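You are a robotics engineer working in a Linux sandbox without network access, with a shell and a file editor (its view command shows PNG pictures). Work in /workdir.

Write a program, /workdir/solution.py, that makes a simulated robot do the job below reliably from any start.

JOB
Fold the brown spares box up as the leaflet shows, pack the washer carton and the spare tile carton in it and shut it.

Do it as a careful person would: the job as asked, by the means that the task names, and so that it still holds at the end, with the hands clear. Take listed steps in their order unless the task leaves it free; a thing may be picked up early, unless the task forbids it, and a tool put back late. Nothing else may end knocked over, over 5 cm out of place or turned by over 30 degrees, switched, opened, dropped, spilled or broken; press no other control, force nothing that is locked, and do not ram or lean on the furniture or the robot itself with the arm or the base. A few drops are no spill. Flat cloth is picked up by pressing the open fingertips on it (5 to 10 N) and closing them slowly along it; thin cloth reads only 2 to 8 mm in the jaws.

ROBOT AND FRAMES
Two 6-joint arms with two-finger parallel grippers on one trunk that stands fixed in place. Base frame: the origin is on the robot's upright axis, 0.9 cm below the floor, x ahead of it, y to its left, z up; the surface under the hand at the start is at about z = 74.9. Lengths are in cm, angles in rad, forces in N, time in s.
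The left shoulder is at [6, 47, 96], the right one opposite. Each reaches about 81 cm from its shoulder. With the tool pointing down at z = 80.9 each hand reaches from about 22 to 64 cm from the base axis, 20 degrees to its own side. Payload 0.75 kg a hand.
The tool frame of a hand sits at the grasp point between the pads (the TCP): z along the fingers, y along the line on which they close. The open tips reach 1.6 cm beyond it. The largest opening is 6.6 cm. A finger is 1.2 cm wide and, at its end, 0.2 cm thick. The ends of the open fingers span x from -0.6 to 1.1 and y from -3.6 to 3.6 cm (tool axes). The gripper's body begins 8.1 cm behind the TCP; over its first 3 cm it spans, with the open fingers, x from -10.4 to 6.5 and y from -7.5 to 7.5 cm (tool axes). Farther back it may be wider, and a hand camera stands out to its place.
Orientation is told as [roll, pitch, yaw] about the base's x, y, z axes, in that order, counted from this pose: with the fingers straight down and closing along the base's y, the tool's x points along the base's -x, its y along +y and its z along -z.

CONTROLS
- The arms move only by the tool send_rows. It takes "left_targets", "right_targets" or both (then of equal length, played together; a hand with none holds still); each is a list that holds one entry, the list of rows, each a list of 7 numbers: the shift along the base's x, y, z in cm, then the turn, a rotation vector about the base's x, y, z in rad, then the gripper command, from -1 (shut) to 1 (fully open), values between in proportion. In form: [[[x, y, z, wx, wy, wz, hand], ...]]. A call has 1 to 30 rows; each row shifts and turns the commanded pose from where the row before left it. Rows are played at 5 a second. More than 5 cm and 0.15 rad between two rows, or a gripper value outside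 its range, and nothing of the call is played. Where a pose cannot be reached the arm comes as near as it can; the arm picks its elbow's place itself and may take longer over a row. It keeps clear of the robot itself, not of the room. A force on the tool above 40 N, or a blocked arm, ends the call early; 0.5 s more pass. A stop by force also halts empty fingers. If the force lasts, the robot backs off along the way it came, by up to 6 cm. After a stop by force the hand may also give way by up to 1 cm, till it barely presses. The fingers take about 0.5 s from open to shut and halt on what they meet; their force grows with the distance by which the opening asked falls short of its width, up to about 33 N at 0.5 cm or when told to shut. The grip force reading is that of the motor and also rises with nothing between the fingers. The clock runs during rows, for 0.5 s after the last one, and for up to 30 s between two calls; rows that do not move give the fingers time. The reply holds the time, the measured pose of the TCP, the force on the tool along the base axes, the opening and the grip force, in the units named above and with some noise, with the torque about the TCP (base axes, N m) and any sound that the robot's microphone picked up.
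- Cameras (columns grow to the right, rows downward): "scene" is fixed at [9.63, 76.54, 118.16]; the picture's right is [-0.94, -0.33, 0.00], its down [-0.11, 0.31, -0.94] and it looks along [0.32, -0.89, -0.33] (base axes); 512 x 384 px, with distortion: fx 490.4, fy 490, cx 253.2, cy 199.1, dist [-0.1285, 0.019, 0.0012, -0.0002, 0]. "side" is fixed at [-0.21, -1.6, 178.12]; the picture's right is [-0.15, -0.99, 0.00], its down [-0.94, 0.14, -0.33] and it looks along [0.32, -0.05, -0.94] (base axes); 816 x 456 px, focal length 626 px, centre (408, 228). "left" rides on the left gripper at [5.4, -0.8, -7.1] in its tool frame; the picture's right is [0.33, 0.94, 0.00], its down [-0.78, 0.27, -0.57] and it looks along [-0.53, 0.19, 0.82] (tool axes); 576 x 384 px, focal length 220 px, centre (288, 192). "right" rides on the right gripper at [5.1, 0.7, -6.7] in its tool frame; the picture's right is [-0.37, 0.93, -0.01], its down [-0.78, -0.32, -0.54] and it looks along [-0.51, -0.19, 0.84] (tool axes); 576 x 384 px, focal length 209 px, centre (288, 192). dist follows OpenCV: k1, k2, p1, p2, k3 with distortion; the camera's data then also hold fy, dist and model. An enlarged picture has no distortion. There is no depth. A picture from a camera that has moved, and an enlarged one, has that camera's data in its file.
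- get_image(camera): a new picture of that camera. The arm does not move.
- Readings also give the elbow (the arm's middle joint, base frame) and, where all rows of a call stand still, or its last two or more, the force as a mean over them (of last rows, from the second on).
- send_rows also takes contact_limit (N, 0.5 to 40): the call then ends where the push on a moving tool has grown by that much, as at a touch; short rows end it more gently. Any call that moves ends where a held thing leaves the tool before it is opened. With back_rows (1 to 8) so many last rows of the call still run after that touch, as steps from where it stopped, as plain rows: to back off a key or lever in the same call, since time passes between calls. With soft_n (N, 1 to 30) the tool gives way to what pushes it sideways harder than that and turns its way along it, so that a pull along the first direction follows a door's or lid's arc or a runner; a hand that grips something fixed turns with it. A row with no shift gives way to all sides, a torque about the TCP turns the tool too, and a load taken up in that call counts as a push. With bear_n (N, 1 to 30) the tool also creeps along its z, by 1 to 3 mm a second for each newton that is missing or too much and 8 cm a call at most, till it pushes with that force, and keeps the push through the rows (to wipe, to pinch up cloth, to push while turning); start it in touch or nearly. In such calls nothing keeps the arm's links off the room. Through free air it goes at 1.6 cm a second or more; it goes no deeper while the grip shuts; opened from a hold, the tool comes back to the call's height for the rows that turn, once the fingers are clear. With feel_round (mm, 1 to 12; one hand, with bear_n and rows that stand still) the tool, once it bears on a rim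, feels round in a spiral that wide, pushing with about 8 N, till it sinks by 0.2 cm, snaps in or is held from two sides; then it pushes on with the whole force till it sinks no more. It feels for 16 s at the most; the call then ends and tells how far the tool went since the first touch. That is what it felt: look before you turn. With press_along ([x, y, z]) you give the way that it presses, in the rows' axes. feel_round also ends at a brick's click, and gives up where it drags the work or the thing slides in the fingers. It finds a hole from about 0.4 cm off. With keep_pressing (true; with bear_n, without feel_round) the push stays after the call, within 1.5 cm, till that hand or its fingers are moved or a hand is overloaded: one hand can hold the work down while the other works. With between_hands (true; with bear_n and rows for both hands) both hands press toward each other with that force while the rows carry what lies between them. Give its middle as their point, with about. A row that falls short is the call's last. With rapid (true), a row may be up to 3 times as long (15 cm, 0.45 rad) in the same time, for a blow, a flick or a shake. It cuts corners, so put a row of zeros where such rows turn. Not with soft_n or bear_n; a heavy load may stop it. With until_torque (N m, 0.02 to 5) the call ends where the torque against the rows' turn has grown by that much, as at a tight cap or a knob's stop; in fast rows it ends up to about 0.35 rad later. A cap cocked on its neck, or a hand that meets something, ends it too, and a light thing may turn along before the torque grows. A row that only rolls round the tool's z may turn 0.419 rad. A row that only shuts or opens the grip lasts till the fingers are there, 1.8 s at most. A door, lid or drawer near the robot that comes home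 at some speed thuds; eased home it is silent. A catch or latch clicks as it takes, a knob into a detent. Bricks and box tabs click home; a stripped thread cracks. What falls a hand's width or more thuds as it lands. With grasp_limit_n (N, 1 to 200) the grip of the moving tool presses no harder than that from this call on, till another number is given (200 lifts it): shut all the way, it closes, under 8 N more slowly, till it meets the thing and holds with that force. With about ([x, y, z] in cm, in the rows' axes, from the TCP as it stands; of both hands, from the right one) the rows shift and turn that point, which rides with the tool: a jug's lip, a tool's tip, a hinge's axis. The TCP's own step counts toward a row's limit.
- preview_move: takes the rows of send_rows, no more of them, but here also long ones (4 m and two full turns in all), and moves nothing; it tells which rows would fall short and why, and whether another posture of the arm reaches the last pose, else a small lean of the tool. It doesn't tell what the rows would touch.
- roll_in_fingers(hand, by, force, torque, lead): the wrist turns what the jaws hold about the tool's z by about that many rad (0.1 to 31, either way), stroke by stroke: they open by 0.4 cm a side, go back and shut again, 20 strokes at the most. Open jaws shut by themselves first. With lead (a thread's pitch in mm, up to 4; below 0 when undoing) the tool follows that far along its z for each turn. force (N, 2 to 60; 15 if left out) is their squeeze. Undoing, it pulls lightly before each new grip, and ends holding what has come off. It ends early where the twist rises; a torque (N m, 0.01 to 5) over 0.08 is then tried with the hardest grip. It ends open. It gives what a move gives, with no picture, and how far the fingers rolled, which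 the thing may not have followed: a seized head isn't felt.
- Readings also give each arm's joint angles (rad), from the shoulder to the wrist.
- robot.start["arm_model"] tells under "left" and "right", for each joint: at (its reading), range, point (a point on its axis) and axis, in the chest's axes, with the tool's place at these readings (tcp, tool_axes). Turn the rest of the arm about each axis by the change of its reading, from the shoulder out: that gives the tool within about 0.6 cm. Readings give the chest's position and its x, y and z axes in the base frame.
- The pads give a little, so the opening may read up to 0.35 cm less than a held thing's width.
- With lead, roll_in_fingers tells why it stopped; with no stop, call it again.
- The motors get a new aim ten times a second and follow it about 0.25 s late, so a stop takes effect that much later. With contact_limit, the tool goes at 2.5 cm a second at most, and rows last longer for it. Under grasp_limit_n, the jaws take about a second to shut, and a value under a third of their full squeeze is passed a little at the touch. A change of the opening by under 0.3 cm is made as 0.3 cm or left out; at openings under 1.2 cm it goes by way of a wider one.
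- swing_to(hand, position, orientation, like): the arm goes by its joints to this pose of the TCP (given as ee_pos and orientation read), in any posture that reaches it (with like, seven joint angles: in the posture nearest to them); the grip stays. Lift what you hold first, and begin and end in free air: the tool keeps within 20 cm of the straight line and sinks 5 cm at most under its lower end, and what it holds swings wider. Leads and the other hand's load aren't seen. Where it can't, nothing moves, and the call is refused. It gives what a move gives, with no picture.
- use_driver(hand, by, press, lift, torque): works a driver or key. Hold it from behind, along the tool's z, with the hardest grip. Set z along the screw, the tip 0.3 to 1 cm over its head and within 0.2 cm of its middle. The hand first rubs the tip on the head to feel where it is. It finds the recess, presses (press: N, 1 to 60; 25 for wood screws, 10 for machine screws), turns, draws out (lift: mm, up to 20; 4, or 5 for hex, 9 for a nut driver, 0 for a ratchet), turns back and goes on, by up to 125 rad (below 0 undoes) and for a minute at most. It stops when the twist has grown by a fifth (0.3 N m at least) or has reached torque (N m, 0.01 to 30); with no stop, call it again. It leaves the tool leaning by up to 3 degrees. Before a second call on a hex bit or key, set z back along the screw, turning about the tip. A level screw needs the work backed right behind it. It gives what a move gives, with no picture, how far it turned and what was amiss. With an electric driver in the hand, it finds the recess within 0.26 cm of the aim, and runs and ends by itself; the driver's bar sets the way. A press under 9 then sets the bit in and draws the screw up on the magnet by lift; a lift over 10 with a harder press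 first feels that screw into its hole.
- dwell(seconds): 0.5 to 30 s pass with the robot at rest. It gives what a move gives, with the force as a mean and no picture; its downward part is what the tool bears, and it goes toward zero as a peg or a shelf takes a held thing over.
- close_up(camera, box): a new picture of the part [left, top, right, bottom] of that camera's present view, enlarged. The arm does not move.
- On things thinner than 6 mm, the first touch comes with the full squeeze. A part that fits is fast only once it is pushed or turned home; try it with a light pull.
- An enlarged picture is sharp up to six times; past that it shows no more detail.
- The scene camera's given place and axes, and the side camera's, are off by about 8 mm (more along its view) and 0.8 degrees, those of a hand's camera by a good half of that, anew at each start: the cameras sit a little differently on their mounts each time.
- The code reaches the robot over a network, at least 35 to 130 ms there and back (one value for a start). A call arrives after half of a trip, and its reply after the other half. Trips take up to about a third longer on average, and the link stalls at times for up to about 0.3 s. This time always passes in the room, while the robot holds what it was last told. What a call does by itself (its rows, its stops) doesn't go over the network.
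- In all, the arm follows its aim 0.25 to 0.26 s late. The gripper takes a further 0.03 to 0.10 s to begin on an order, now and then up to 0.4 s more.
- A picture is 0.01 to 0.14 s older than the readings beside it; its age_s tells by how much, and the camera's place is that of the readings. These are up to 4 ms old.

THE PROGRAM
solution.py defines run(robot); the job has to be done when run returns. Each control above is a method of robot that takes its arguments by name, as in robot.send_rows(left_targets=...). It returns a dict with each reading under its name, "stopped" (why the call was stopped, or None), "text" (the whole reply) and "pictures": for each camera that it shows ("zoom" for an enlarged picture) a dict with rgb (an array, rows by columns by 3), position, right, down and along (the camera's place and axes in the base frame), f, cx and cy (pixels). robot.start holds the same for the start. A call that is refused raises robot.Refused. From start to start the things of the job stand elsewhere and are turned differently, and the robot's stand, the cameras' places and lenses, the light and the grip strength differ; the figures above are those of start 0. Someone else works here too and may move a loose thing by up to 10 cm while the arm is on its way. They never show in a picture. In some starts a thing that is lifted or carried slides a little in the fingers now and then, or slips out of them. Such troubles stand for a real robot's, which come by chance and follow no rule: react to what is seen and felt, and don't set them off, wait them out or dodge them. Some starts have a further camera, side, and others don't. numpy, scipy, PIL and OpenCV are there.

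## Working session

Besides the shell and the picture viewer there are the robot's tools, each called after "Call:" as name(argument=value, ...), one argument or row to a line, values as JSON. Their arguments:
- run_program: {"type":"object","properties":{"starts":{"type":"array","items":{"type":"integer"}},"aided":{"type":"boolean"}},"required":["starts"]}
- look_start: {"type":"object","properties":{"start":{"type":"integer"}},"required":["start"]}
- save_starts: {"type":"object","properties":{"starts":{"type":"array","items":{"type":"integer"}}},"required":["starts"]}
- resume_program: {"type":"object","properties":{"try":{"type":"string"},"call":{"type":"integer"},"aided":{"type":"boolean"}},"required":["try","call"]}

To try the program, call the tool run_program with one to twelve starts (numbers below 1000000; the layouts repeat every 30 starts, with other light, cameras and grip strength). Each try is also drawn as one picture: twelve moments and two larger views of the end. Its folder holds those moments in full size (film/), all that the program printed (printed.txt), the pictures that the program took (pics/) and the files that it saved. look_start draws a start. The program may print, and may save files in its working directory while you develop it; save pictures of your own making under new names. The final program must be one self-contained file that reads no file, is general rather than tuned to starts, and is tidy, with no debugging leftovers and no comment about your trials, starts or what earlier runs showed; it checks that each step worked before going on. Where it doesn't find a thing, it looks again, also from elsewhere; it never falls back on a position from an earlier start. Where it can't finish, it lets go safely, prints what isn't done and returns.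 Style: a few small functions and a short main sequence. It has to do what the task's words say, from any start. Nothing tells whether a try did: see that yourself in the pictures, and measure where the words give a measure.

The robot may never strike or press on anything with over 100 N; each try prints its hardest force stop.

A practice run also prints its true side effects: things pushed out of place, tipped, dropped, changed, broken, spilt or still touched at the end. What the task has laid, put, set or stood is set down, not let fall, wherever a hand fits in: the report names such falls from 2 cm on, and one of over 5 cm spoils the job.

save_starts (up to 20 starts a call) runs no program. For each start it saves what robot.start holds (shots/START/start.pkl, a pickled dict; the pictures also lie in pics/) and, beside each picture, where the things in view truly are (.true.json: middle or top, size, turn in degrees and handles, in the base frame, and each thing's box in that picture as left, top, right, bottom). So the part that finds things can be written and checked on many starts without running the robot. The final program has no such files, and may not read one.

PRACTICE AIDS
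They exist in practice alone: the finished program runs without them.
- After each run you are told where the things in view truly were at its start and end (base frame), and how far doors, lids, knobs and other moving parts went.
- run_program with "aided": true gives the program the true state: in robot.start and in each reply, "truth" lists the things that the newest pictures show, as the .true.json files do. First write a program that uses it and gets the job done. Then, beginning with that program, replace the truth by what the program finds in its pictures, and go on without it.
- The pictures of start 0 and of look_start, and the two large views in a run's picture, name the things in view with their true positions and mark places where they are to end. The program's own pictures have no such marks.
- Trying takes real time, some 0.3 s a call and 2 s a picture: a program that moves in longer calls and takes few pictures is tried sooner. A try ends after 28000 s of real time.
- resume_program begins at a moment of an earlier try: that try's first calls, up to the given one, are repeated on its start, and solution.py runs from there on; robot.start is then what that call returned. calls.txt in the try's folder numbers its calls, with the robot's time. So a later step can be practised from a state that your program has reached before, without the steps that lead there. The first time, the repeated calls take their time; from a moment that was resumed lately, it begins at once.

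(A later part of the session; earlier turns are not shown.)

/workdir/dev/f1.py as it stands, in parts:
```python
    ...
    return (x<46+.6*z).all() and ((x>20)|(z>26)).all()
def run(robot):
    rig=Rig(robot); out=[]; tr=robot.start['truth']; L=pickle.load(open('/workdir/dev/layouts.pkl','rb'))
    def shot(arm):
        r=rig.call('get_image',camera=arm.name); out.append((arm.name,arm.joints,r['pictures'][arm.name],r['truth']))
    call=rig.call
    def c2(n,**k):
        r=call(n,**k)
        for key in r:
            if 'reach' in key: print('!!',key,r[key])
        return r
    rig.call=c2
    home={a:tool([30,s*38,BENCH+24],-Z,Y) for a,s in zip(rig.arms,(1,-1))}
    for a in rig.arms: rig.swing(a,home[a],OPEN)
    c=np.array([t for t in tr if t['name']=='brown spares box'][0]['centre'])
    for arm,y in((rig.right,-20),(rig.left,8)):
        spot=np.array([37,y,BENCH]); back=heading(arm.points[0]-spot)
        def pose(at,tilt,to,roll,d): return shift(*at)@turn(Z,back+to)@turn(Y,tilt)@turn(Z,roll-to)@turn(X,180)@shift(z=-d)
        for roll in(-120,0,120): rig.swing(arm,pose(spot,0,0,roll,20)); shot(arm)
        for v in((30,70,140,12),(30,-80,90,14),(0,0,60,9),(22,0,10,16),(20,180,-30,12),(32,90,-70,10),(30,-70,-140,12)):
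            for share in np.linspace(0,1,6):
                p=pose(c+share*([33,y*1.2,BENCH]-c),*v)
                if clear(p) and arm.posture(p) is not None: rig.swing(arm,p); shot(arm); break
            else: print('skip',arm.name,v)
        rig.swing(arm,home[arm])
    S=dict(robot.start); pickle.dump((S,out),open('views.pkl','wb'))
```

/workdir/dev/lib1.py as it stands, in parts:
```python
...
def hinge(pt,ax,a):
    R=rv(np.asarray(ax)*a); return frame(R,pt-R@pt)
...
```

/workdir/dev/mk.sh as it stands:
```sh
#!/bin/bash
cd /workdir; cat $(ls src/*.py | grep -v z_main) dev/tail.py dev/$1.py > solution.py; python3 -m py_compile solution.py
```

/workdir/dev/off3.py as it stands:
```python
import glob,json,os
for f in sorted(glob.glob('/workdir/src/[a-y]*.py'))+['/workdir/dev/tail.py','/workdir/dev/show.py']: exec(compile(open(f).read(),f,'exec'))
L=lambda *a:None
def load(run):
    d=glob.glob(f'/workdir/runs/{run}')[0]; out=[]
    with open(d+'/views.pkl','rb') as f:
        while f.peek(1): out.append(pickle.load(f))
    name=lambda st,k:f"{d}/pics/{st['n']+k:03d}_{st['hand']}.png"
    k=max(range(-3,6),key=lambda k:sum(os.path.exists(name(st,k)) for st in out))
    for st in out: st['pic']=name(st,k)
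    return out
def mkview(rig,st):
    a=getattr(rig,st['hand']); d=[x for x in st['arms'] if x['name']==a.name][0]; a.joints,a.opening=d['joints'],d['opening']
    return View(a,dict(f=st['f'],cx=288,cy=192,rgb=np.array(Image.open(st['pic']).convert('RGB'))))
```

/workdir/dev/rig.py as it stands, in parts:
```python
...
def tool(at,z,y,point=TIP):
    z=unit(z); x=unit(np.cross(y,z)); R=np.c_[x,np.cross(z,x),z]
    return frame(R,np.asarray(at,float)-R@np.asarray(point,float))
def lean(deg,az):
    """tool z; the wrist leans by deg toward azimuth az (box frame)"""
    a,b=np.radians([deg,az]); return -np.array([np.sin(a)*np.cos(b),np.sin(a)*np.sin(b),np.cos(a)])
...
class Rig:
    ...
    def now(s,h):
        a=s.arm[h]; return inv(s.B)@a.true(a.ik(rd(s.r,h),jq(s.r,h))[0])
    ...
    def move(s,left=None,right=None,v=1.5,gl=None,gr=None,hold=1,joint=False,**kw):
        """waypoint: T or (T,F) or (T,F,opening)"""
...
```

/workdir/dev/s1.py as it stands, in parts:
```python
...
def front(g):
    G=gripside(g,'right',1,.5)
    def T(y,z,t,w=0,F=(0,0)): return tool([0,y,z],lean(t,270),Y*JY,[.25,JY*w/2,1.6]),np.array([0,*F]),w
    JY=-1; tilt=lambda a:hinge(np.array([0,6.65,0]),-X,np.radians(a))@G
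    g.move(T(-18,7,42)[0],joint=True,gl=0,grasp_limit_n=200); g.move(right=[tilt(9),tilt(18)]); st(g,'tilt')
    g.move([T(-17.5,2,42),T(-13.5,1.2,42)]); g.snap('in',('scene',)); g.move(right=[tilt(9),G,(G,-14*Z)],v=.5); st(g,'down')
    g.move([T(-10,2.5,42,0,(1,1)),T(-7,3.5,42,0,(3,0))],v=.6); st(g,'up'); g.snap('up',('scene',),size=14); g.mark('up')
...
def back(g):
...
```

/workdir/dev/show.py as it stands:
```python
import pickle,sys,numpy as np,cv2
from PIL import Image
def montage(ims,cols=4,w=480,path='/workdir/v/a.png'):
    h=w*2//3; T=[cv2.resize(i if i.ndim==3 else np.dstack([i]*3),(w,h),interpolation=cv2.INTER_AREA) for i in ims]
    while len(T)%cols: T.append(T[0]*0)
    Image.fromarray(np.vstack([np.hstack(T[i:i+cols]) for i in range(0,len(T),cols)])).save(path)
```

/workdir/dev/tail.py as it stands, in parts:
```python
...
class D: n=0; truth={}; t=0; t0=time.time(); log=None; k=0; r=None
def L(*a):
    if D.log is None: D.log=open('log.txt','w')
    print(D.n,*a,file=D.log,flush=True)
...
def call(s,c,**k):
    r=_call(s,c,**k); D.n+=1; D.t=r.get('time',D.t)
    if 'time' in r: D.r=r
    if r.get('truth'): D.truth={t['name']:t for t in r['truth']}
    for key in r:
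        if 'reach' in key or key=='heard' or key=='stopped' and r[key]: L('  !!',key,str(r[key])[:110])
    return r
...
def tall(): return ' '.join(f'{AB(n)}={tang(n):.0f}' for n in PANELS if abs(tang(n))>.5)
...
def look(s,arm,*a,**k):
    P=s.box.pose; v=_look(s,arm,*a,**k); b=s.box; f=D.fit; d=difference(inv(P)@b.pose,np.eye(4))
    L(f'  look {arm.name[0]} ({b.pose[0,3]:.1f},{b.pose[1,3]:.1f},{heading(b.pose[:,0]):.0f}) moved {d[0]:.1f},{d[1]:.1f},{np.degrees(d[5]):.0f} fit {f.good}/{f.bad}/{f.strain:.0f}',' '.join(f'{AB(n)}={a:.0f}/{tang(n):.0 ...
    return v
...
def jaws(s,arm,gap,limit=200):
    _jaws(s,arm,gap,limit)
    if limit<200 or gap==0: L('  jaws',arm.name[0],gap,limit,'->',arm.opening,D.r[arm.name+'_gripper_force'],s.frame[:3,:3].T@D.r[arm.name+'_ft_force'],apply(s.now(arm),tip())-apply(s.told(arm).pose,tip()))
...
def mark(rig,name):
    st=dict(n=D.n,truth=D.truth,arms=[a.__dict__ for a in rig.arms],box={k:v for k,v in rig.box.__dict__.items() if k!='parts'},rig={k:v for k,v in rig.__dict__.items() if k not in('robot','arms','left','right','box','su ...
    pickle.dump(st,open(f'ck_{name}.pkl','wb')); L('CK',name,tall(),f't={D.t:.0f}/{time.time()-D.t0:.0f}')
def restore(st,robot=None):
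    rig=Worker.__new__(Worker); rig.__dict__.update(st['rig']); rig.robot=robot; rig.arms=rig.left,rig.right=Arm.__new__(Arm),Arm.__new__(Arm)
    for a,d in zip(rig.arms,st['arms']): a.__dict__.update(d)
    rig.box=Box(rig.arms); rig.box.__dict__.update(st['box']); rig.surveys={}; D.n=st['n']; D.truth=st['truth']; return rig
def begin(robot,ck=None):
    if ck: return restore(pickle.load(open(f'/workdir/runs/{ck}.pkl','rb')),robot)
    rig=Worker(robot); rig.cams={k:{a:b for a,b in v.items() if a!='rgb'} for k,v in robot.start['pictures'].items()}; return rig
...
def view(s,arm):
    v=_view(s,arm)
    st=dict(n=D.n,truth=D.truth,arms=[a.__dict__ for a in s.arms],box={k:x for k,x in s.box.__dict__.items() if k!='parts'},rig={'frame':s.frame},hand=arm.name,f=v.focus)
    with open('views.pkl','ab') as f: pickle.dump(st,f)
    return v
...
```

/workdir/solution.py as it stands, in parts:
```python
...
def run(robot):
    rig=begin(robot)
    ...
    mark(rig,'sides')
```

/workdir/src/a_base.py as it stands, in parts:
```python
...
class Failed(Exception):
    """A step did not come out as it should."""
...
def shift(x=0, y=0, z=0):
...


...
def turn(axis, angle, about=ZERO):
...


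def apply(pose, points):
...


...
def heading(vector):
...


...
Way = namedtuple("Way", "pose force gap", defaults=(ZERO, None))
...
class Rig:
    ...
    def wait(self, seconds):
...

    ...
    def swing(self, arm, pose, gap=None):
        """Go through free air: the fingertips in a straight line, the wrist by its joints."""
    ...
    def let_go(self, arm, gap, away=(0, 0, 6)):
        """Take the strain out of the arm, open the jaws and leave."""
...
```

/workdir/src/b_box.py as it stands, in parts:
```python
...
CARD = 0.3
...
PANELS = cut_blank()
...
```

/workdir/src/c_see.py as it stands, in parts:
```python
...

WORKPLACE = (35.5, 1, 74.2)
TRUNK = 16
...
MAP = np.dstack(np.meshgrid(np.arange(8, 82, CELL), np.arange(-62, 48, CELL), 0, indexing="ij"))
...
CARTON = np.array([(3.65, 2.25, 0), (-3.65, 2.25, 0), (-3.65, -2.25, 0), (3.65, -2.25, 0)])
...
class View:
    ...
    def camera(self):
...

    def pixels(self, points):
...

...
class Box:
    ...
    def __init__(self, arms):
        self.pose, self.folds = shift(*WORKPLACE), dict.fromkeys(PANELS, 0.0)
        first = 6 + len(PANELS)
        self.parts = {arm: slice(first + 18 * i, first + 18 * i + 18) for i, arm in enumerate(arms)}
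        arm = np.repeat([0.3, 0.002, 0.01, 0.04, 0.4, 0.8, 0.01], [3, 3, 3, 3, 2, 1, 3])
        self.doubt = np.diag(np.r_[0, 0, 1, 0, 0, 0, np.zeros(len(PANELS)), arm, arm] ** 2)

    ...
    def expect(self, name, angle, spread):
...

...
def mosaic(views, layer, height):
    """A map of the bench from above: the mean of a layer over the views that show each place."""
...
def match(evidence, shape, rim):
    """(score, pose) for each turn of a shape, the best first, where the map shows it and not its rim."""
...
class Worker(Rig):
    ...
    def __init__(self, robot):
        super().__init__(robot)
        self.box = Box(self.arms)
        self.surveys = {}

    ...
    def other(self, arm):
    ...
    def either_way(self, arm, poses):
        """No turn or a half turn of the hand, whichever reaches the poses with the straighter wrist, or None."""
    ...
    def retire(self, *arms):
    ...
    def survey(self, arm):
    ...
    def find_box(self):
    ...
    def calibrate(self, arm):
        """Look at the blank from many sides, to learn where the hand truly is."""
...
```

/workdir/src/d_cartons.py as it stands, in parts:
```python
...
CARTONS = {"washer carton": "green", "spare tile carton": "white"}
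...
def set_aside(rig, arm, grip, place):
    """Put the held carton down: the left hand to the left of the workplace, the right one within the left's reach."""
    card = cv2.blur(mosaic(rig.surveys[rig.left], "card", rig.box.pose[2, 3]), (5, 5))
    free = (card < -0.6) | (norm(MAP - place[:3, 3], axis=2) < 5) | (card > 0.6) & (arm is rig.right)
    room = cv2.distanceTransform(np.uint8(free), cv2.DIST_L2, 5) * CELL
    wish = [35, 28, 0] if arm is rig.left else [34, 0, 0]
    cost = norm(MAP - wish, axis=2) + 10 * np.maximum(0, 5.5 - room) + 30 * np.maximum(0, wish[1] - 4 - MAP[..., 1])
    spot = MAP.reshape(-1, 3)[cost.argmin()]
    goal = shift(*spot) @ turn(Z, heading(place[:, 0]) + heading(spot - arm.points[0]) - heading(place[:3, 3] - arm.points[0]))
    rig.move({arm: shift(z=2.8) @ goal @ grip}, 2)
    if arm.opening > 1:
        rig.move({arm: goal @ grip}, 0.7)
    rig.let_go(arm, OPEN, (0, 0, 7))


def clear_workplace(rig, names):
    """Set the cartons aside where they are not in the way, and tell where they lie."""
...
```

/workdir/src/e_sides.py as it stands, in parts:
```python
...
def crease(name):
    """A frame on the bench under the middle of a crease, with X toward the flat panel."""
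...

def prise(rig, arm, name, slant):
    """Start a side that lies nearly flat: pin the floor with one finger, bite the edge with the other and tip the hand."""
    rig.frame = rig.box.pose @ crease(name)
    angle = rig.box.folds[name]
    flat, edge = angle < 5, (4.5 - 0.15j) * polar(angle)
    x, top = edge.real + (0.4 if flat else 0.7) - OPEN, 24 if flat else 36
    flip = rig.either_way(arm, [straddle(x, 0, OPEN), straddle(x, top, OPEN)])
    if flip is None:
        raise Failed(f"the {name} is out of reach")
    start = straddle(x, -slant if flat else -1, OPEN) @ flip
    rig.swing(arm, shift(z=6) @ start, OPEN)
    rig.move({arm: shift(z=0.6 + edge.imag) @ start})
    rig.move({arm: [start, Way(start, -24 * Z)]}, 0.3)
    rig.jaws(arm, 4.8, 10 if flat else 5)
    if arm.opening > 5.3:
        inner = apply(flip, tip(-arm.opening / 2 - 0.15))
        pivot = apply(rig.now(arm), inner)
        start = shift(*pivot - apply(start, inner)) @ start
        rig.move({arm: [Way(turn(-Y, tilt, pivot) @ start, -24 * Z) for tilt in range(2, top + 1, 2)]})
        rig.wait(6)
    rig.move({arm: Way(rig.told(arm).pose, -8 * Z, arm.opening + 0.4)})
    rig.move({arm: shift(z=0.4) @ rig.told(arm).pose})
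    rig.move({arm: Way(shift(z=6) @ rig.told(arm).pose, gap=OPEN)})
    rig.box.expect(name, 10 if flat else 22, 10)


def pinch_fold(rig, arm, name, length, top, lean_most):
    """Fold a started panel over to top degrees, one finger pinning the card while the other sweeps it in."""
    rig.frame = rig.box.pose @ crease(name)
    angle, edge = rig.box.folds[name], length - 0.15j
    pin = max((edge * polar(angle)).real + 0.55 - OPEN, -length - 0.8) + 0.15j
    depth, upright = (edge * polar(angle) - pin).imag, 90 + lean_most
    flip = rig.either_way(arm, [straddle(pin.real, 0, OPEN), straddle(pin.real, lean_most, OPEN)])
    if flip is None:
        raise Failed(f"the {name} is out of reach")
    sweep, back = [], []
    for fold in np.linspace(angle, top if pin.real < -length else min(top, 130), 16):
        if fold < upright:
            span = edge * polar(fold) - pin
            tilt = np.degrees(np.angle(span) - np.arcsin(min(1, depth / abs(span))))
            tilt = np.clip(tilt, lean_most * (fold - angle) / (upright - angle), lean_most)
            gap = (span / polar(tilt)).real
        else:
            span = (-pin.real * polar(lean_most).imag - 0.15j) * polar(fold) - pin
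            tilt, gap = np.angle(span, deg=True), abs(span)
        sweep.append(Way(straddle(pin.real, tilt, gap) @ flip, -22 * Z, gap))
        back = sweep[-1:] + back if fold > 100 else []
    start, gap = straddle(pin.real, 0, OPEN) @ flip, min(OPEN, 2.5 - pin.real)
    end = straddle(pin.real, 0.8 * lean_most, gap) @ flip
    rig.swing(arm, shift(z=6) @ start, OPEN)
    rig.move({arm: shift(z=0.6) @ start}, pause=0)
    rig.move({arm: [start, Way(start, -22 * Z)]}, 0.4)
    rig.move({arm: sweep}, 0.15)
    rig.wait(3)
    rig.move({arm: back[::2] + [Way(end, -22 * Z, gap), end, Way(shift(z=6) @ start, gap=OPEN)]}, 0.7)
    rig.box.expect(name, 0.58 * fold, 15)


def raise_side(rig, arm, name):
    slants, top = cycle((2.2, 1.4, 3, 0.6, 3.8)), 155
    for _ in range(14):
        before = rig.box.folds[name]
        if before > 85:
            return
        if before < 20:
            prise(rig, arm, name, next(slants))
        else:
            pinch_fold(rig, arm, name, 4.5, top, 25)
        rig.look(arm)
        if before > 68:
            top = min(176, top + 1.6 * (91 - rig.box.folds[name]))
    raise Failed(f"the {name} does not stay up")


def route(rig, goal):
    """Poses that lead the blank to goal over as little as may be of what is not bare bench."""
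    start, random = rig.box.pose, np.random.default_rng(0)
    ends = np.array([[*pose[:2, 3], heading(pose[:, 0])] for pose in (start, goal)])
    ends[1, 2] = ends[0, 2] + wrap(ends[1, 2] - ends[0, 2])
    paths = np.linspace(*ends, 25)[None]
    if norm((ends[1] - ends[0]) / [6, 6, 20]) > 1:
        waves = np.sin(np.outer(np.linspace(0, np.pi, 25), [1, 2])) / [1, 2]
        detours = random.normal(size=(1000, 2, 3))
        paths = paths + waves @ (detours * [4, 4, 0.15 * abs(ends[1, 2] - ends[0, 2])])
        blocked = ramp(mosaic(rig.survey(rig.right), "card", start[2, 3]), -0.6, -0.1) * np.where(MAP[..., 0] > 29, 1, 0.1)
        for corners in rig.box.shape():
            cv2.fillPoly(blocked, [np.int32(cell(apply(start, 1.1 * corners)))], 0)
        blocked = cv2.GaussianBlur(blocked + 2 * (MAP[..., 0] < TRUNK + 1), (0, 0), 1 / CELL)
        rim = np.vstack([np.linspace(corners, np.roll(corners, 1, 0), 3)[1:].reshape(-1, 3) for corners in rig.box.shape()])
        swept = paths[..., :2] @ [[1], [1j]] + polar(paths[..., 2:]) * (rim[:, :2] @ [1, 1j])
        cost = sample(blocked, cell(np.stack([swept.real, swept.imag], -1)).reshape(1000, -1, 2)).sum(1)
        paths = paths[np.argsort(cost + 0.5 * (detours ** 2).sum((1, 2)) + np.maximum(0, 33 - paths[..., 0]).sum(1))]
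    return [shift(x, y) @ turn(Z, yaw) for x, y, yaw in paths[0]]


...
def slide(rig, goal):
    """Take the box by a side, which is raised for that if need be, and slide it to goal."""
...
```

View /workdir/v/a.png

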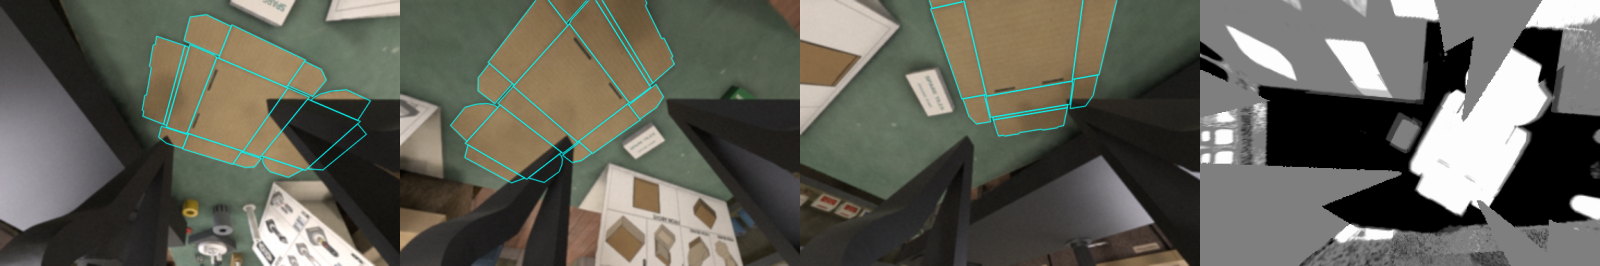

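```bash
cd /workdir && python3 - <<'E'
s=open('src/d_cartons.py').read()
s=s.replace('''    card = cv2.blur(mosaic(rig.surveys[rig.left], "card", rig.box.pose[2, 3]), (5, 5))
    free = (card < -0.6) | ''','''    card, green = (cv2.blur(mosaic(rig.surveys[rig.left], layer, rig.box.pose[2, 3]), (5, 5)) for layer in ("card", "green"))
    free = (card < -0.5) & (green < 0) | ''')
open('src/d_cartons.py','w').write(s)
s=open('src/e_sides.py').read()
s=s.replace('''def prise(''','''def take_up(rig, arm, name, poses):
    """Set the frame to a place on a crease where the arm reaches the poses, and give the hand's turn for them."""
    for along in (0, 2, -2, 4, -4):
        rig.frame = rig.box.pose @ crease(name) @ shift(y=along)
        flip = rig.either_way(arm, poses + [shift(z=6) @ poses[0]])
        if flip is not None:
            return flip
    raise Failed(f"the {name} is out of reach")


def prise(''')
s=s.replace('''    rig.frame = rig.box.pose @ crease(name)
''','')
s=s.replace('''    if flip is None:
        raise Failed(f"the {name} is out of reach")
''','')
s=s.replace('flip = rig.either_way(arm, [straddle','flip = take_up(rig, arm, name, [straddle')
s=s.replace('top if pin.real < -length else min(top, 130)','top if pin.real < 0.7 - length else min(top, 130)')
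a=s.index('def raise_side'); b=s.index('def route')
s=s[:a]+'''def raise_side(rig, arm, name):
    slants, tops = cycle((2.2, 1.4, 3, 0.6, 3.8)), [150, 152, 160, 170]
    for _ in range(14):
        if rig.box.folds[name] > (79 if tops else 68):
            return
        if rig.box.folds[name] < 20:
            prise(rig, arm, name, next(slants))
        elif tops:
            pinch_fold(rig, arm, name, 4.5, tops.pop(0), 25)
        rig.look(arm)
    raise Failed(f"the {name} does not stay up")


'''+s[b:]
s=s.replace('''    rig.wait(3)
''','''    rig.wait(6)
''')
s=s.replace('mosaic(rig.survey(rig.right), "card"','mosaic(rig.survey(rig.right) + rig.surveys[rig.left], "card"')
open('src/e_sides.py','w').write(s)
s=open('src/c_see.py').read()
s=s.replace('WORKPLACE = (35.5, 1, 74.2)','BENCH_HEIGHT = 74.2\nWORKPLACE = shift(35.5, 1) @ turn(Z, 180)').replace('shift(*WORKPLACE)','shift(z=BENCH_HEIGHT)')
s=s.replace('self.surveys = {}','self.surveys = {arm: [] for arm in self.arms}')
open('src/c_see.py','w').write(s)
s=open('dev/tail.py').read()
s=s.replace('rig.surveys={}','rig.surveys={a:[] for a in rig.arms}')
s+='''def run(robot):
    try: go(robot)
    except Exception: L(traceback.format_exc()[-700:]); print('FAILED')
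    L('END',tall(),f't={D.t:.0f}/{time.time()-D.t0:.0f}')
'''
open('dev/tail.py','w').write(s)
E
cat >> src/e_sides.py <<'E'

def fold_sides(rig):
    for arm in (rig.right, rig.left):
        slide(rig, WORKPLACE)
        rig.look(arm)
        raise_side(rig, arm, arm.name + " side")

E
cat > src/f_front.py <<'E'

# ---------------------------------------------------------------- the ears and the front wall

LOCKED = {"front wall": 89.4, "wall top": 82, "inner wall": 97, "left side": 89, "right side": 89,
          "left front ear": 90, "right front ear": 90}


def own_end(rig, arm):
    """1 for the arm at the lid's end of the box, -1 for the one at the front."""
    return 1 if arm is rig.right else -1


def hold_down(rig, arm, y, z, force, gap=0):
    end = own_end(rig, arm)
    pose = tool([0, y, z + 0.4], lean(45, 90 * end), end * X)
    rig.swing(arm, shift(z=7.7 - z) @ pose, gap)
    rig.move({arm: shift(z=0.6) @ pose}, pause=0)
    rig.move({arm: [pose, Way(pose, -force * Z)]}, 0.4)


def fold_ear(rig, arm, name, top):
    """Sweep an ear round with one finger, past square, since it springs back."""
    end, side = own_end(rig, arm), np.sign(PANELS[name].hinge[0])

    def finger(angle, off=0, force=0):
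        along, behind = (turn(Z, side * end * a)[:3, :3] @ (end * Y) for a in (angle, angle - 90))
        tilt = 0.3 * behind * [side * behind[0] < 0, 1, 0] + 0.05 * end * Y
        at = [7.8 * side, 6.33 * end, 1 + 0.6 * abs(behind[1])] + (4.1 - 0.25 * end) * along
        return Way(tool(at + (off + 0.15 + abs(behind) @ [0.1, 0.55, 0]) * behind, -Z - tilt, end * X, 1.6 * side * end),
                   -force * behind)

    angle = rig.box.folds[name]
    rig.swing(arm, shift(z=5) @ finger(angle, 1.6).pose, 3)
    rig.move({arm: finger(angle, 1.6)})
    rig.move({arm: [finger(a, 0, a / 60) for a in np.linspace(angle, top, 12)]}, 0.7)
    rig.wait(10)
    rig.move({arm: [finger(120), finger(100), finger(85), shift(z=5) @ finger(85).pose]}, 0.8)
    rig.box.expect(name, 84, 15)


def fold_ears(rig):
    slide(rig, WORKPLACE)
    for arm, pair in ((rig.right, " back ear"), (rig.left, " front ear")):
        holder = rig.other(arm)
        rig.frame = rig.box.pose
        rig.retire(arm)
        hold_down(rig, holder, 0.5 + 9.5 * own_end(rig, holder), CARD, 16)
        for side in ("right", "left"):
            fold_ear(rig, arm, side + pair, 136)
            rig.box.expect(side + " side", rig.box.folds[side + " side"], 5)
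        rig.retire(arm)
        rig.let_go(holder, 0, (0, 0, 7))
        rig.look(arm)


def front_hand(y, z, tilt, gap=0, force=(0, 0)):
    """The left hand on the middle line, told by its outer fingertip."""
    return Way(tool([0, y, z], lean(tilt, 270), -Y, gap / 2), np.array([0, *force]), gap)


def rolling_hand(y, z, tilt, gap=0, force=(0, 0)):
    """The same, told by its inner fingertip."""
    return Way(tool([0, y, z], lean(tilt, 270), -Y, -gap / 2), np.array([0, *force]), gap)


def raise_front(rig):
    """The right hand tips the box by a side, so that the left one gets under the front wall, and then holds it."""
    left, right = rig.arms
    grip = tool([7.65, 0.5, 1.6], lean(35, 90), X)
    tipped = [turn(-X, angle, 6.65 * Y) @ grip for angle in (9, 18)]
    rig.swing(left, rolling_hand(-18, 7, 42).pose, 0)
    rig.swing(right, shift(0.5, 0, 5) @ grip, 4)
    rig.move({right: [shift(0.5) @ grip, grip]})
    rig.jaws(right, 0, 18)
    rig.move({right: tipped})
    rig.move({left: [rolling_hand(-17.5, 2, 42), rolling_hand(-13.5, 1.2, 42)]})
    rig.move({right: [tipped[0], grip, Way(grip, -14 * Z)]}, 0.5)
    rig.move({left: [rolling_hand(-10, 2.5, 42, 0, (1, 1)), rolling_hand(-7, 3.5, 42, 0, (3, 0))]}, 0.6)


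def roll_front(rig):
    """Roll the inner wall over the ears, squeeze it against the front wall and push it down."""
    left = rig.left
    rig.move({left: rolling_hand(-6.8, 8.3, 40, 4.8, (2, 0))}, 0.6)
    rig.move({left: [rolling_hand(-4.4, 7.7, 35, 4.8, (3, -1)), rolling_hand(-2.9, 6, 30, 4.8, (2, -3)),
                     rolling_hand(-2.6, 4.85, 22, 4.6, (1, -4))]}, 0.5)
    rig.move({left: [rolling_hand(-2.9, 3.1, 10, 4, (0, -3)), rolling_hand(-2.9, 1.5, 0, 4, (0, -2)),
                     rolling_hand(-2.9, 0.45, 0, 4, (-1, -1))]}, 0.4)
    rig.move({left: [rolling_hand(-5.2, 0.45, 0, 1.6), rolling_hand(-5.8, 0.45, 0, 1)]}, 0.3)
    rig.jaws(left, 0)
    rig.move({left: Way(rig.now(left), -15 * Z)}, pause=3)
    rig.let_go(left, 4)


def lock_front(rig):
    """Press on the wall's top till the tabs click into their slots."""
    top = tool([0, -6.15, 4.85], lean(10, 270), -X)
    rig.swing(rig.left, shift(z=3) @ top, 3)
    rig.move({rig.left: shift(z=0.45) @ top})
    for force in (6, 12, 18, 26):
        rig.move({rig.left: Way(top, -force * Z)}, pause=3)
    rig.move({rig.left: shift(z=4) @ top})


def fold_front(rig):
    slide(rig, WORKPLACE)
    rig.frame, rig.heard = rig.box.pose, ""
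    raise_front(rig)
    roll_front(rig)
    lock_front(rig)
    rig.retire(rig.left)
    rig.let_go(rig.right, 3)
    for name, angle in LOCKED.items():
        rig.box.expect(name, angle, 1)
    rig.look(rig.left)

E
cat > dev/g1.py <<'E'
def go(robot):
    rig=begin(robot)
    rig.retire(*rig.arms); rig.find_box(); rig.calibrate(rig.right); rig.survey(rig.left); rig.calibrate(rig.left); mark(rig,'cal')
    clear_workplace(rig,list(CARTONS)); mark(rig,'clear')
    fold_sides(rig); mark(rig,'sides')
    fold_ears(rig); mark(rig,'ears')
    fold_front(rig); mark(rig,'front')
E
dev/mk.sh g1; grep -o "'heard'[^]]*" runs/045_start25/printed.txt | head -2; grep -i -m3 "heard\|click" runs/045_start25/printed.txt | cut -c1-200; sed -n 36,40p dev/rig.py
```

```text
'heard', 'truth', 'pictures'
!! 209 heard click, click
['stopped', 'text', 'time', 'chest position', 'chest axes', 'heard', 'truth', 'pictures']
            s.r=r
            for k in r:
                if 'reach' in k or 'sound' in k or 'heard' in k or (k=='stopped' and r[k]): print('!!',s.n,k,r[k])
        return r
    def now(s,h):
```

Call:
run_program(
  starts=[0,9,26],
  aided=true,
)

```text
start 0: the program ran to its end; ended at 363 s after 125 calls; force stops 1, the hardest at 44 N; side effects: the hand isn't clear of spares box; picture: runs/064_start0/film.png
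truly, at the start (base frame, cm): brown spares box middle [37.8, -25.7, 75.1], turned -126.0 degrees; washer carton middle [31.9, 4.8, 75.8], turned 78.0 degrees; brown spares box inside top [38.0, -25.8, 75.2], turned -126.0 degrees; spare tile carton middle [44.1, -9.9, 75.9], turned 145.0 degrees; brown spares box left front ear middle [36.2, -12.3, 75.1], turned to -0.0 degrees (shut 90.0, open 0.0); brown spares box right side middle [32.0, -33.7, 75.1], turned to -0.0 degrees (shut 90.0, open 0.0); brown spares box right back ear middle [39.2, -38.9, 75.1], turned to 0.0 degrees (shut 90.0, open 0.0); brown spares box right front ear middle [24.6, -28.4, 75.1], turned to -0.0 degrees (shut 90.0, open 0.0); brown spares box back wall middle [45.1, -30.9, 75.1], turned to -0.0 degrees (shut 90.0, open 0.0); brown spares box inner wall middle [26.4, -17.5, 75.1], turned to 0.0 degrees (shut 90.0, open 0.0); brown spares box left side middle [43.6, -17.7, 75.1], turned to -0.0 degrees (shut 90.0, open 0.0); brown spares box wall top middle [28.5, -19.0, 75.1], turned to -0.0 degrees (shut 90.0, open 0.0); brown spares box front wall middle [30.6, -20.5, 75.1], turned to -0.0 degrees (shut 90.0, open 0.0); brown spares box right lid wing middle [46.9, -43.2, 75.1], turned to 0.0 degrees (shut 90.0, open 0.0); brown spares box lid middle [51.9, -35.8, 75.1], turned to -0.0 degrees (shut 90.0, open 0.0); valve housing middle [29.4, -58.0, 78.1], turned -103.0 degrees
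truly, at the end (base frame, cm): brown spares box middle [37.7, -25.8, 75.1], turned -126.0 degrees; washer carton middle [35.5, 25.8, 75.8], turned 101.0 degrees; brown spares box inside top [37.9, -25.9, 75.2], turned -126.0 degrees; spare tile carton middle [43.3, 24.5, 75.9], turned 170.0 degrees; brown spares box right side middle [31.9, -33.9, 75.1], turned to 0.0 degrees (shut 90.0, open 0.0); brown spares box right back ear middle [39.2, -39.0, 75.1], turned to 0.0 degrees (shut 90.0, open 0.0); brown spares box right front ear middle [24.5, -28.5, 75.1], turned to 0.0 degrees (shut 90.0, open 0.0); brown spares box back wall middle [45.0, -31.0, 75.1], turned to 0.0 degrees (shut 90.0, open 0.0); brown spares box front wall middle [30.5, -20.6, 75.1], turned to 0.0 degrees (shut 90.0, open 0.0); brown spares box wall top middle [28.4, -19.1, 75.1], turned to 0.0 degrees (shut 90.0, open 0.0); brown spares box inner wall middle [26.3, -17.6, 75.1], turned to 0.0 degrees (shut 90.0, open 0.0); brown spares box right lid wing middle [46.8, -43.3, 75.1], turned to 0.0 degrees (shut 90.0, open 0.0); brown spares box left side middle [43.5, -17.8, 75.1], turned to 0.0 degrees (shut 90.0, open 0.0); brown spares box lid middle [51.8, -36.0, 75.1], turned to -0.0 degrees (shut 90.0, open 0.0); brown spares box left back ear middle [50.7, -23.0, 75.1], turned to 0.0 degrees (shut 90.0, open 0.0); brown spares box left front ear middle [36.1, -12.4, 75.1], turned to 0.0 degrees (shut 90.0, open 0.0)
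truly, parts that move: brown spares box left front ear turns from 90 (shut) to 0 (open) degrees: -0 at the start, -0 to -0 on the way, 0 at the end; brown spares box right side turns from 90 (shut) to 0 (open) degrees: -0 at the start, -0 to -0 on the way, 0 at the end; brown spares box right back ear turns from 90 (shut) to 0 (open) degrees: 0 at the start, 0 to 0 on the way, 0 at the end; brown spares box right front ear turns from 90 (shut) to 0 (open) degrees: -0 at the start, -0 to -0 on the way, 0 at the end; brown spares box back wall turns from 90 (shut) to 0 (open) degrees: -0 at the start, -0 to -0 on the way, 0 at the end; brown spares box inner wall turns from 90 (shut) to 0 (open) degrees: 0 at the start, 0 to 0 on the way, 0 at the end; brown spares box left side turns from 90 (shut) to 0 (open) degrees: -0 at the start, -0 to -0 on the way, 0 at the end; brown spares box wall top turns from 90 (shut) to 0 (open) degrees: -0 at the start, -0 to -0 on the way, 0 at the end
FAILED

start 9: the program ran to its end; ended at 621 s after 192 calls; force stops 0; side effects: none; picture: runs/064_start9/film.png
truly, at the start (base frame, cm): brown spares box middle [32.9, -24.2, 74.3], turned -136.0 degrees; washer carton middle [32.3, -3.3, 75.2], turned 14.0 degrees; brown spares box inside top [33.0, -24.4, 74.5], turned -136.0 degrees; spare tile carton middle [40.6, -8.4, 75.2], turned 50.0 degrees; brown spares box right back ear middle [31.9, -37.5, 74.3], turned to 0.0 degrees (shut 90.0, open 0.0); brown spares box back wall middle [39.1, -30.7, 74.3], turned to -0.0 degrees (shut 90.0, open 0.0); brown spares box right lid wing middle [38.7, -43.1, 74.3], turned to 0.0 degrees (shut 90.0, open 0.0); brown spares box right side middle [25.8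, -31.1, 74.3], turned to -0.0 degrees (shut 90.0, open 0.0); brown spares box lid middle [44.9, -36.7, 74.3], turned to -0.0 degrees (shut 90.0, open 0.0); brown spares box left front ear middle [33.7, -10.8, 74.3], turned to -0.0 degrees (shut 90.0, open 0.0); plunger tube middle [43.6, -53.4, 78.7], turned -93.0 degrees; brown spares box inner wall middle [23.2, -14.1, 74.3], turned to 0.0 degrees (shut 90.0, open 0.0); brown spares box left back ear middle [46.2, -23.8, 74.3], turned to 0.0 degrees (shut 90.0, open 0.0); brown spares box wall top middle [24.9, -15.9, 74.3], turned to -0.0 degrees (shut 90.0, open 0.0); brown spares box lid flap middle [50.4, -42.5, 74.3], turned to 0.0 degrees (shut 90.0, open 0.0); brown spares box left lid wing middle [51.5, -30.8, 74.3], turned to 0.0 degrees (shut 90.0, open 0.0)
truly, at the end (base frame, cm): brown spares box middle [32.9, -24.2, 74.3], turned -136.0 degrees; washer carton middle [35.0, 26.0, 75.2], turned 42.0 degrees; brown spares box inside top [33.0, -24.4, 74.5], turned -136.0 degrees; spare tile carton middle [42.6, -10.6, 75.2], turned 47.0 degrees; brown spares box left side middle [40.1, -17.4, 74.3], turned to -0.0 degrees (shut 90.0, open 0.0); brown spares box left front ear middle [33.7, -10.8, 74.3], turned to -0.0 degrees (shut 90.0, open 0.0); brown spares box left back ear middle [46.2, -23.8, 74.3], turned to 0.0 degrees (shut 90.0, open 0.0); brown spares box front wall middle [26.7, -17.8, 74.3], turned to -0.0 degrees (shut 90.0, open 0.0); brown spares box wall top middle [24.9, -15.9, 74.3], turned to -0.0 degrees (shut 90.0, open 0.0); brown spares box inner wall middle [23.2, -14.1, 74.3], turned to 0.0 degrees (shut 90.0, open 0.0); brown spares box back wall middle [39.1, -30.7, 74.3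], turned to -0.0 degrees (shut 90.0, open 0.0); brown spares box left lid wing middle [51.5, -30.8, 74.3], turned to 0.0 degrees (shut 90.0, open 0.0); leaflet middle [64.5, 5.6, 87.5], turned -93.0 degrees; brown spares box lid middle [44.9, -36.7, 74.3], turned to -0.0 degrees (shut 90.0, open 0.0); brown spares box right side middle [25.8, -31.1, 74.3], turned to -0.0 degrees (shut 90.0, open 0.0); brown spares box right front ear middle [19.4, -24.5, 74.3], turned to -0.0 degrees (shut 90.0, open 0.0)
truly, parts that move: brown spares box right back ear turns from 90 (shut) to 0 (open) degrees: 0 at the start, 0 to 0 on the way, 0 at the end; brown spares box back wall turns from 90 (shut) to 0 (open) degrees: -0 at the start, -0 to -0 on the way, -0 at the end; brown spares box right lid wing turns from 90 (shut) to 0 (open) degrees: 0 at the start, 0 to 0 on the way, 0 at the end; brown spares box right side turns from 90 (shut) to 0 (open) degrees: -0 at the start, -0 to -0 on the way, -0 at the end; brown spares box lid turns from 90 (shut) to 0 (open) degrees: -0 at the start, -0 to -0 on the way, -0 at the end; brown spares box left front ear turns from 90 (shut) to 0 (open) degrees: -0 at the start, -0 to -0 on the way, -0 at the end; brown spares box inner wall turns from 90 (shut) to 0 (open) degrees: 0 at the start, 0 to 0 on the way, 0 at the end; brown spares box left back ear turns from 90 (shut) to 0 (open) degrees: 0 at the start, 0 to 0 on the way, 0 at the end
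FAILED

start 26: the program ran to its end; ended at 467 s after 157 calls; force stops 1, the hardest at 41 N; side effects: spares box right side is still touched; picture: runs/064_start26/film.png
truly, at the start (base frame, cm): brown spares box middle [37.5, -24.6, 73.8], turned -77.0 degrees; washer carton middle [39.3, -1.4, 74.6], turned -31.0 degrees; brown spares box inside top [37.7, -24.6, 73.9], turned -77.0 degrees; spare tile carton middle [48.2, 0.8, 74.6], turned 145.0 degrees; brown spares box right front ear middle [30.7, -36.3, 73.8], turned to -0.0 degrees (shut 90.0, open 0.0); brown spares box front wall middle [28.8, -26.6, 73.8], turned to -0.0 degrees (shut 90.0, open 0.0); brown spares box wall top middle [26.3, -27.2, 73.8], turned to -0.0 degrees (shut 90.0, open 0.0); brown spares box inner wall middle [23.8, -27.7, 73.8], turned to -0.0 degrees (shut 90.0, open 0.0); brown spares box right side middle [39.7, -34.3, 73.8], turned to -0.0 degrees (shut 90.0, open 0.0); valve housing middle [45.5, -42.5, 77.0], turned -41.0 degrees; yellow float middle [36.7, -47.7, 75.2], turned -35.0 degrees; brown spares box left front ear middle [26.4, -17.0, 73.8], turned to -0.0 degrees (shut 90.0, open 0.0); brown spares box right back ear middle [48.3, -32.3, 73.8], turned to 0.0 degrees (shut 90.0, open 0.0); brown spares box left side middle [35.3, -15.0, 73.8], turned to -0.0 degrees (shut 90.0, open 0.0); brown spares box back wall middle [46.2, -22.7, 73.8], turned to -0.0 degrees (shut 90.0, open 0.0); brown spares box left back ear middle [44.0, -13.0, 73.8], turned to 0.0 degrees (shut 90.0, open 0.0)
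truly, at the end (base frame, cm): brown spares box middle [37.2, -23.5, 73.8], turned -79.0 degrees; washer carton middle [34.1, 28.5, 74.6], turned -11.0 degrees; brown spares box inside top [37.4, -23.5, 73.9], turned -79.0 degrees; spare tile carton middle [43.4, 25.8, 74.6], turned 164.0 degrees; brown spares box right side middle [39.0, -32.4, 75.5], turned to 51.2 degrees (shut 90.0, open 0.0); brown spares box right back ear middle [47.7, -30.7, 75.5], turned to 0.0 degrees (shut 90.0, open 0.0); brown spares box right front ear middle [30.0, -34.2, 75.5], turned to -0.0 degrees (shut 90.0, open 0.0); valve housing middle [45.5, -42.5, 77.0], turned -41.0 degrees; brown spares box back wall middle [46.0, -21.8, 73.8], turned to -0.0 degrees (shut 90.0, open 0.0); brown spares box front wall middle [28.4, -25.3, 73.8], turned to 0.3 degrees (shut 90.0, open 0.0); yellow float middle [36.7, -47.7, 75.2], turned -35.0 degrees; brown spares box inner wall middle [23.4, -26.3, 73.8], turned to -0.0 degrees (shut 90.0, open 0.0); brown spares box right lid wing middle [56.2, -28.8, 73.8], turned to 0.0 degrees (shut 90.0, open 0.0); brown spares box left side middle [35.3, -13.8, 73.8], turned to 0.2 degrees (shut 90.0, open 0.0); brown spares box lid middle [54.2, -20.1, 73.8], turned to -0.0 degrees (shut 90.0, open 0.0); brown spares box left back ear middle [44.0, -12.1, 73.8], turned to 0.0 degrees (shut 90.0, open 0.0)
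truly, parts that move: brown spares box right front ear turns from 90 (shut) to 0 (open) degrees: -0 at the start, -0 to -0 on the way, -0 at the end; brown spares box front wall turns from 90 (shut) to 0 (open) degrees: -0 at the start, -0 to 0.3 on the way, 0.3 at the end; brown spares box wall top turns from 90 (shut) to 0 (open) degrees: -0 at the start, -0 to -0 on the way, -0 at the end; brown spares box inner wall turns from 90 (shut) to 0 (open) degrees: -0 at the start, -0 to -0 on the way, -0 at the end; brown spares box right side turns from 90 (shut) to 0 (open) degrees: -0 at the start, -0 to 60.3 on the way, 51.2 at the end; brown spares box left front ear turns from 90 (shut) to 0 (open) degrees: -0 at the start, -0 to -0 on the way, 0 at the end; brown spares box right back ear turns from 90 (shut) to 0 (open) degrees: 0 at the start, 0 to 0 on the way, 0 at the end; brown spares box left side turns from 90 (shut) to 0 (open) degrees: -0 at the start, -0 to 0.2 on the way, 0.2 at the end
FAILED
```

```bash
cd /workdir; for s in 0 9 26; do echo == $s; cat runs/064_start$s/log.txt | sed -n '/CK clear/,$p'; done
```

```text
== 0
106 CK clear  t=306/184
106 route t=306/184
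121   look r (37.6,-25.2,-126) moved -0.0,0.0,0 fit 360/18/0 
121 prise right right side 2.2 t=353/209
125   !! stopped stopped in row 1 (right hand): the force on the tool passed its limit at 44 N (the readings are from after the
125 n jaws
    self.move({arm: self.told(arm)._replace(gap=gap)}, pause=2 if limit == 200 else 5, grasp_limit_n=limit)
    ~~~~~~~~~^^^^^^^^^^^^^^^^^^^^^^^^^^^^^^^^^^^^^^^^^^^^^^^^^^^^^^^^^^^^^^^^^^^^^^^^^^^^^^^^^^^^^^^^^^^^^^
  File "solution.py", line 252, in move
    self.play({arm: track[1:] + track[-1:] * pause for arm, track in tracks.items()}, **options)
    ~~~~~~~~~^^^^^^^^^^^^^^^^^^^^^^^^^^^^^^^^^^^^^^^^^^^^^^^^^^^^^^^^^^^^^^^^^^^^^^^^^^^^^^^^^^^
  File "solution.py", line 233, in play
    raise Failed(stop)
<run_path>.Failed: stopped in row 1 (right hand): the force on the tool passed its limit at 44 N (the readings are from after the stop); the commanded pose is now the measured one

125 END  t=363/215
== 9
== 26
105 CK clear  t=301/178
105 route t=301/178
120   look r (37.7,-25.2,-78) moved -0.0,0.0,-0 fit 228/22/0 
120 prise right right side 2.2 t=348/203
124   jaws r 4.8 10 -> 6.05 9.6 [ 0.85  0.64 28.1 ] [ 0.09 -0.19 -0.1 ]
137   look r (37.8,-25.3,-78) moved 0.1,-0.0,-0 fit 255/29/0 RS=14/14
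137 prise right right side 1.4 t=398/243
141   jaws r 4.8 5 -> 5.64 6.3 [-2.94  4.5  21.1 ] [-0.24 -0.22 -0.1 ]
153   look r (37.7,-25.3,-78) moved -0.0,-0.0,-0 fit 254/20/1 RS=33/33
153 pinch_fold right right side 4.5 150 25 t=451/284
157   !! stopped stopped in row 28 (right hand): the force on the tool passed its limit at 41 N (the readings are from after th
157   ~~~~~~~~~~^^^^^^^^^^^^^^^^^^^^^^^^^^^^^^^^^^^^^^
  File "solution.py", line 1098, in g
    return f(*a,**k)
  File "solution.py", line 841, in pinch_fold
    rig.move({arm: sweep}, 0.15)
    ~~~~~~~~^^^^^^^^^^^^^^^^^^^^
  File "solution.py", line 252, in move
    self.play({arm: track[1:] + track[-1:] * pause for arm, track in tracks.items()}, **options)
    ~~~~~~~~~^^^^^^^^^^^^^^^^^^^^^^^^^^^^^^^^^^^^^^^^^^^^^^^^^^^^^^^^^^^^^^^^^^^^^^^^^^^^^^^^^^^
  File "solution.py", line 233, in play
    raise Failed(stop)
<run_path>.Failed: stopped in row 28 (right hand): the force on the tool passed its limit at 41 N (the readings are from after the stop); the commanded pose is now the measured one

157 END RS=51 t=466/297
```

```bash
cd /workdir && cut -c1-150 runs/064_start9/log.txt | head -30; cat > dev/u8.py <<'E'
exec(open('dev/off3.py').read())
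S=load('064_start9'); ims=[]
n=[int(l.split()[0]) for l in open('runs/064_start9/log.txt') if 'pick spare' in l]
for k in n[:8]:
    st=[s for s in S if s['n']>k][0]; rig=restore(st); v=mkview(rig,st); z=rig.box.pose[2,3]
    sc,p=match(mosaic([v],'white',z+2)*(MAP[...,0]<64),[CARTON],1.2)[0]; t=st['truth'].get('spare tile carton',{}); print(st['n'],sc,p[:2,3],heading(p[:,0]),t.get('centre'),t.get('yaw'),t.get('size'))
    a=v.rgb.astype(np.uint8); cv2.polylines(a,[np.int32(v.pixels(apply(inv(v.camera())@shift(z=z+2)@p,CARTON)))],True,(255,0,0)); ims.append(a)
montage(ims,4,400)
E
python3 dev/u8.py
```

```text
12   unsound right 3 133 200 5
42   unsound left 1 0 0 0
45   unsound left 1 25 0 2
62 CK cal  t=191/107
70 pick washer carton t=212/119
74   jaws l 0 6 -> 4.44 5.0 [-0.8  3.1  2. ] [0.03 0.25 0.05]
75 set_aside left t=225/128
88 pick spare tile carton t=260/151
97 pick spare tile carton t=292/170
107 pick spare tile carton t=325/189
116 pick spare tile carton t=356/207
127 pick spare tile carton t=390/226
133   jaws l 0 6 -> 0.0 25.7 [ 1.3 -2.1  0.7] [-0.28  0.1  -0.45]
144 pick spare tile carton t=439/256
159 pick spare tile carton t=493/287
173 pick spare tile carton t=547/316
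187 pick spare tile carton t=600/344
192 Traceback (most recent call last):
  File "solution.py", line 1125, in run
    try: go(robot)
         ~~^^^^^^^
  File "solution.py", line 1131, in go
    clear_workplace(rig,list(CARTONS)); mark(rig,'clear')
    ~~~~~~~~~~~~~~~^^^^^^^^^^^^^^^^^^^
  File "solution.py", line 769, in clear_workplace
    raise Failed("the cartons could not be set aside")
<run_path>.Failed: the cartons could not be set aside

192 END  t=621/355
91 0.28371832 [ 16.1 -33.8] 80.0 [40.6, -8.4, 75.2] 50.0 [7.7, 4.9, 1.9]Traceback (most recent call last):
  File "/workdir/dev/u8.py", line 5, in <module>
    st=[s for s in S if s['n']>k][0]; rig=restore(st); v=mkview(rig,st); z=rig.box.pose[2,3]
                                                         ~~~~~~^^^^^^^^
  File "<string>", line 14, in mkview
    fp = builtins.open(filename, "rb")
FileNotFoundError: [Errno 2] No such file or directory: '/workdir/runs/064_start9/pics/105_left.png'
```

View /workdir/v/a.png

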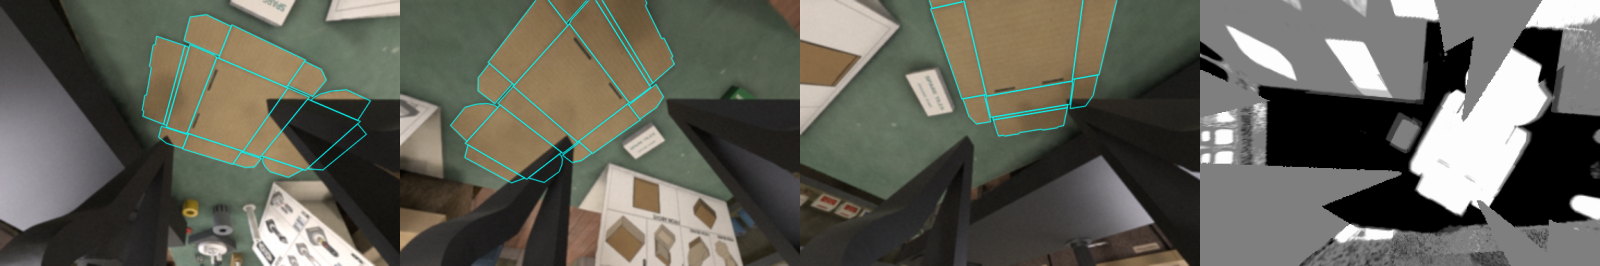

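```bash
cd /workdir && ls runs/064_start9/pics | grep png | tr '\n' ' ' | cut -c300-1200; df -h . | tail -1; python3 - <<'E'
s=open('dev/tail.py').read()
s=s.replace("    if 'time' in r: D.r=r\n","    if 'time' in r: D.r=r\n    D.last=r\n")
s=s.replace("hand=arm.name,f=v.focus)","hand=arm.name,f=v.focus,png=cv2.imencode('.png',D.last['pictures'][arm.name]['rgb'])[1])")
s=s.replace("L(traceback.format_exc()[-700:])","L(' < '.join(f'{x.name}:{x.lineno}' for x in traceback.extract_tb(e.__traceback__)[::-1]),repr(e)[:200])").replace("except Exception: L(","except Exception as e: L(")
open('dev/tail.py','w').write(s)
s=open('dev/off3.py').read()
a=s.index('    name=lambda'); b=s.index('    return out')
s=s[:a]+s[b:]; s=s.replace("np.array(Image.open(st['pic']).convert('RGB'))","cv2.imdecode(st['png'],1)")
open('dev/off3.py','w').write(s)
exec(open('dev/show.py').read())
import glob
F=sorted(glob.glob('runs/064_start9/pics/*left.png')); i=[k for k,f in enumerate(F) if int(f.split('/')[-1][:3])>=92][0]
montage([np.array(Image.open(f).convert('RGB')) for f in F[i:i+8]],4,400)
E
```

```text
79_left.png 084_left.png 088_left.png 091_left.png 093_left.png 096_left.png 110_left.png 112_left.png 115_left.png 118_left.png 121_left.png 123_left.png 125_left.png 129_left.png 131_left.png 135_left.png 137_left.png 141_left.png 143_left.png 145_left.png 148_left.png 152_left.png 156_left.png 158_left.png 160_left.png 165_left.png 175_left.png 177_left.png 179_left.png 186_right.png 192_left.png 194_left.png 196_left.png 202_right.png 208_left.png 210_left.png 212_left.png 218_right.png 223_left.png 226_left.png 228_left.png 233_right.png 
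/dev/vda        252G  2.9G   79G   4% /
```

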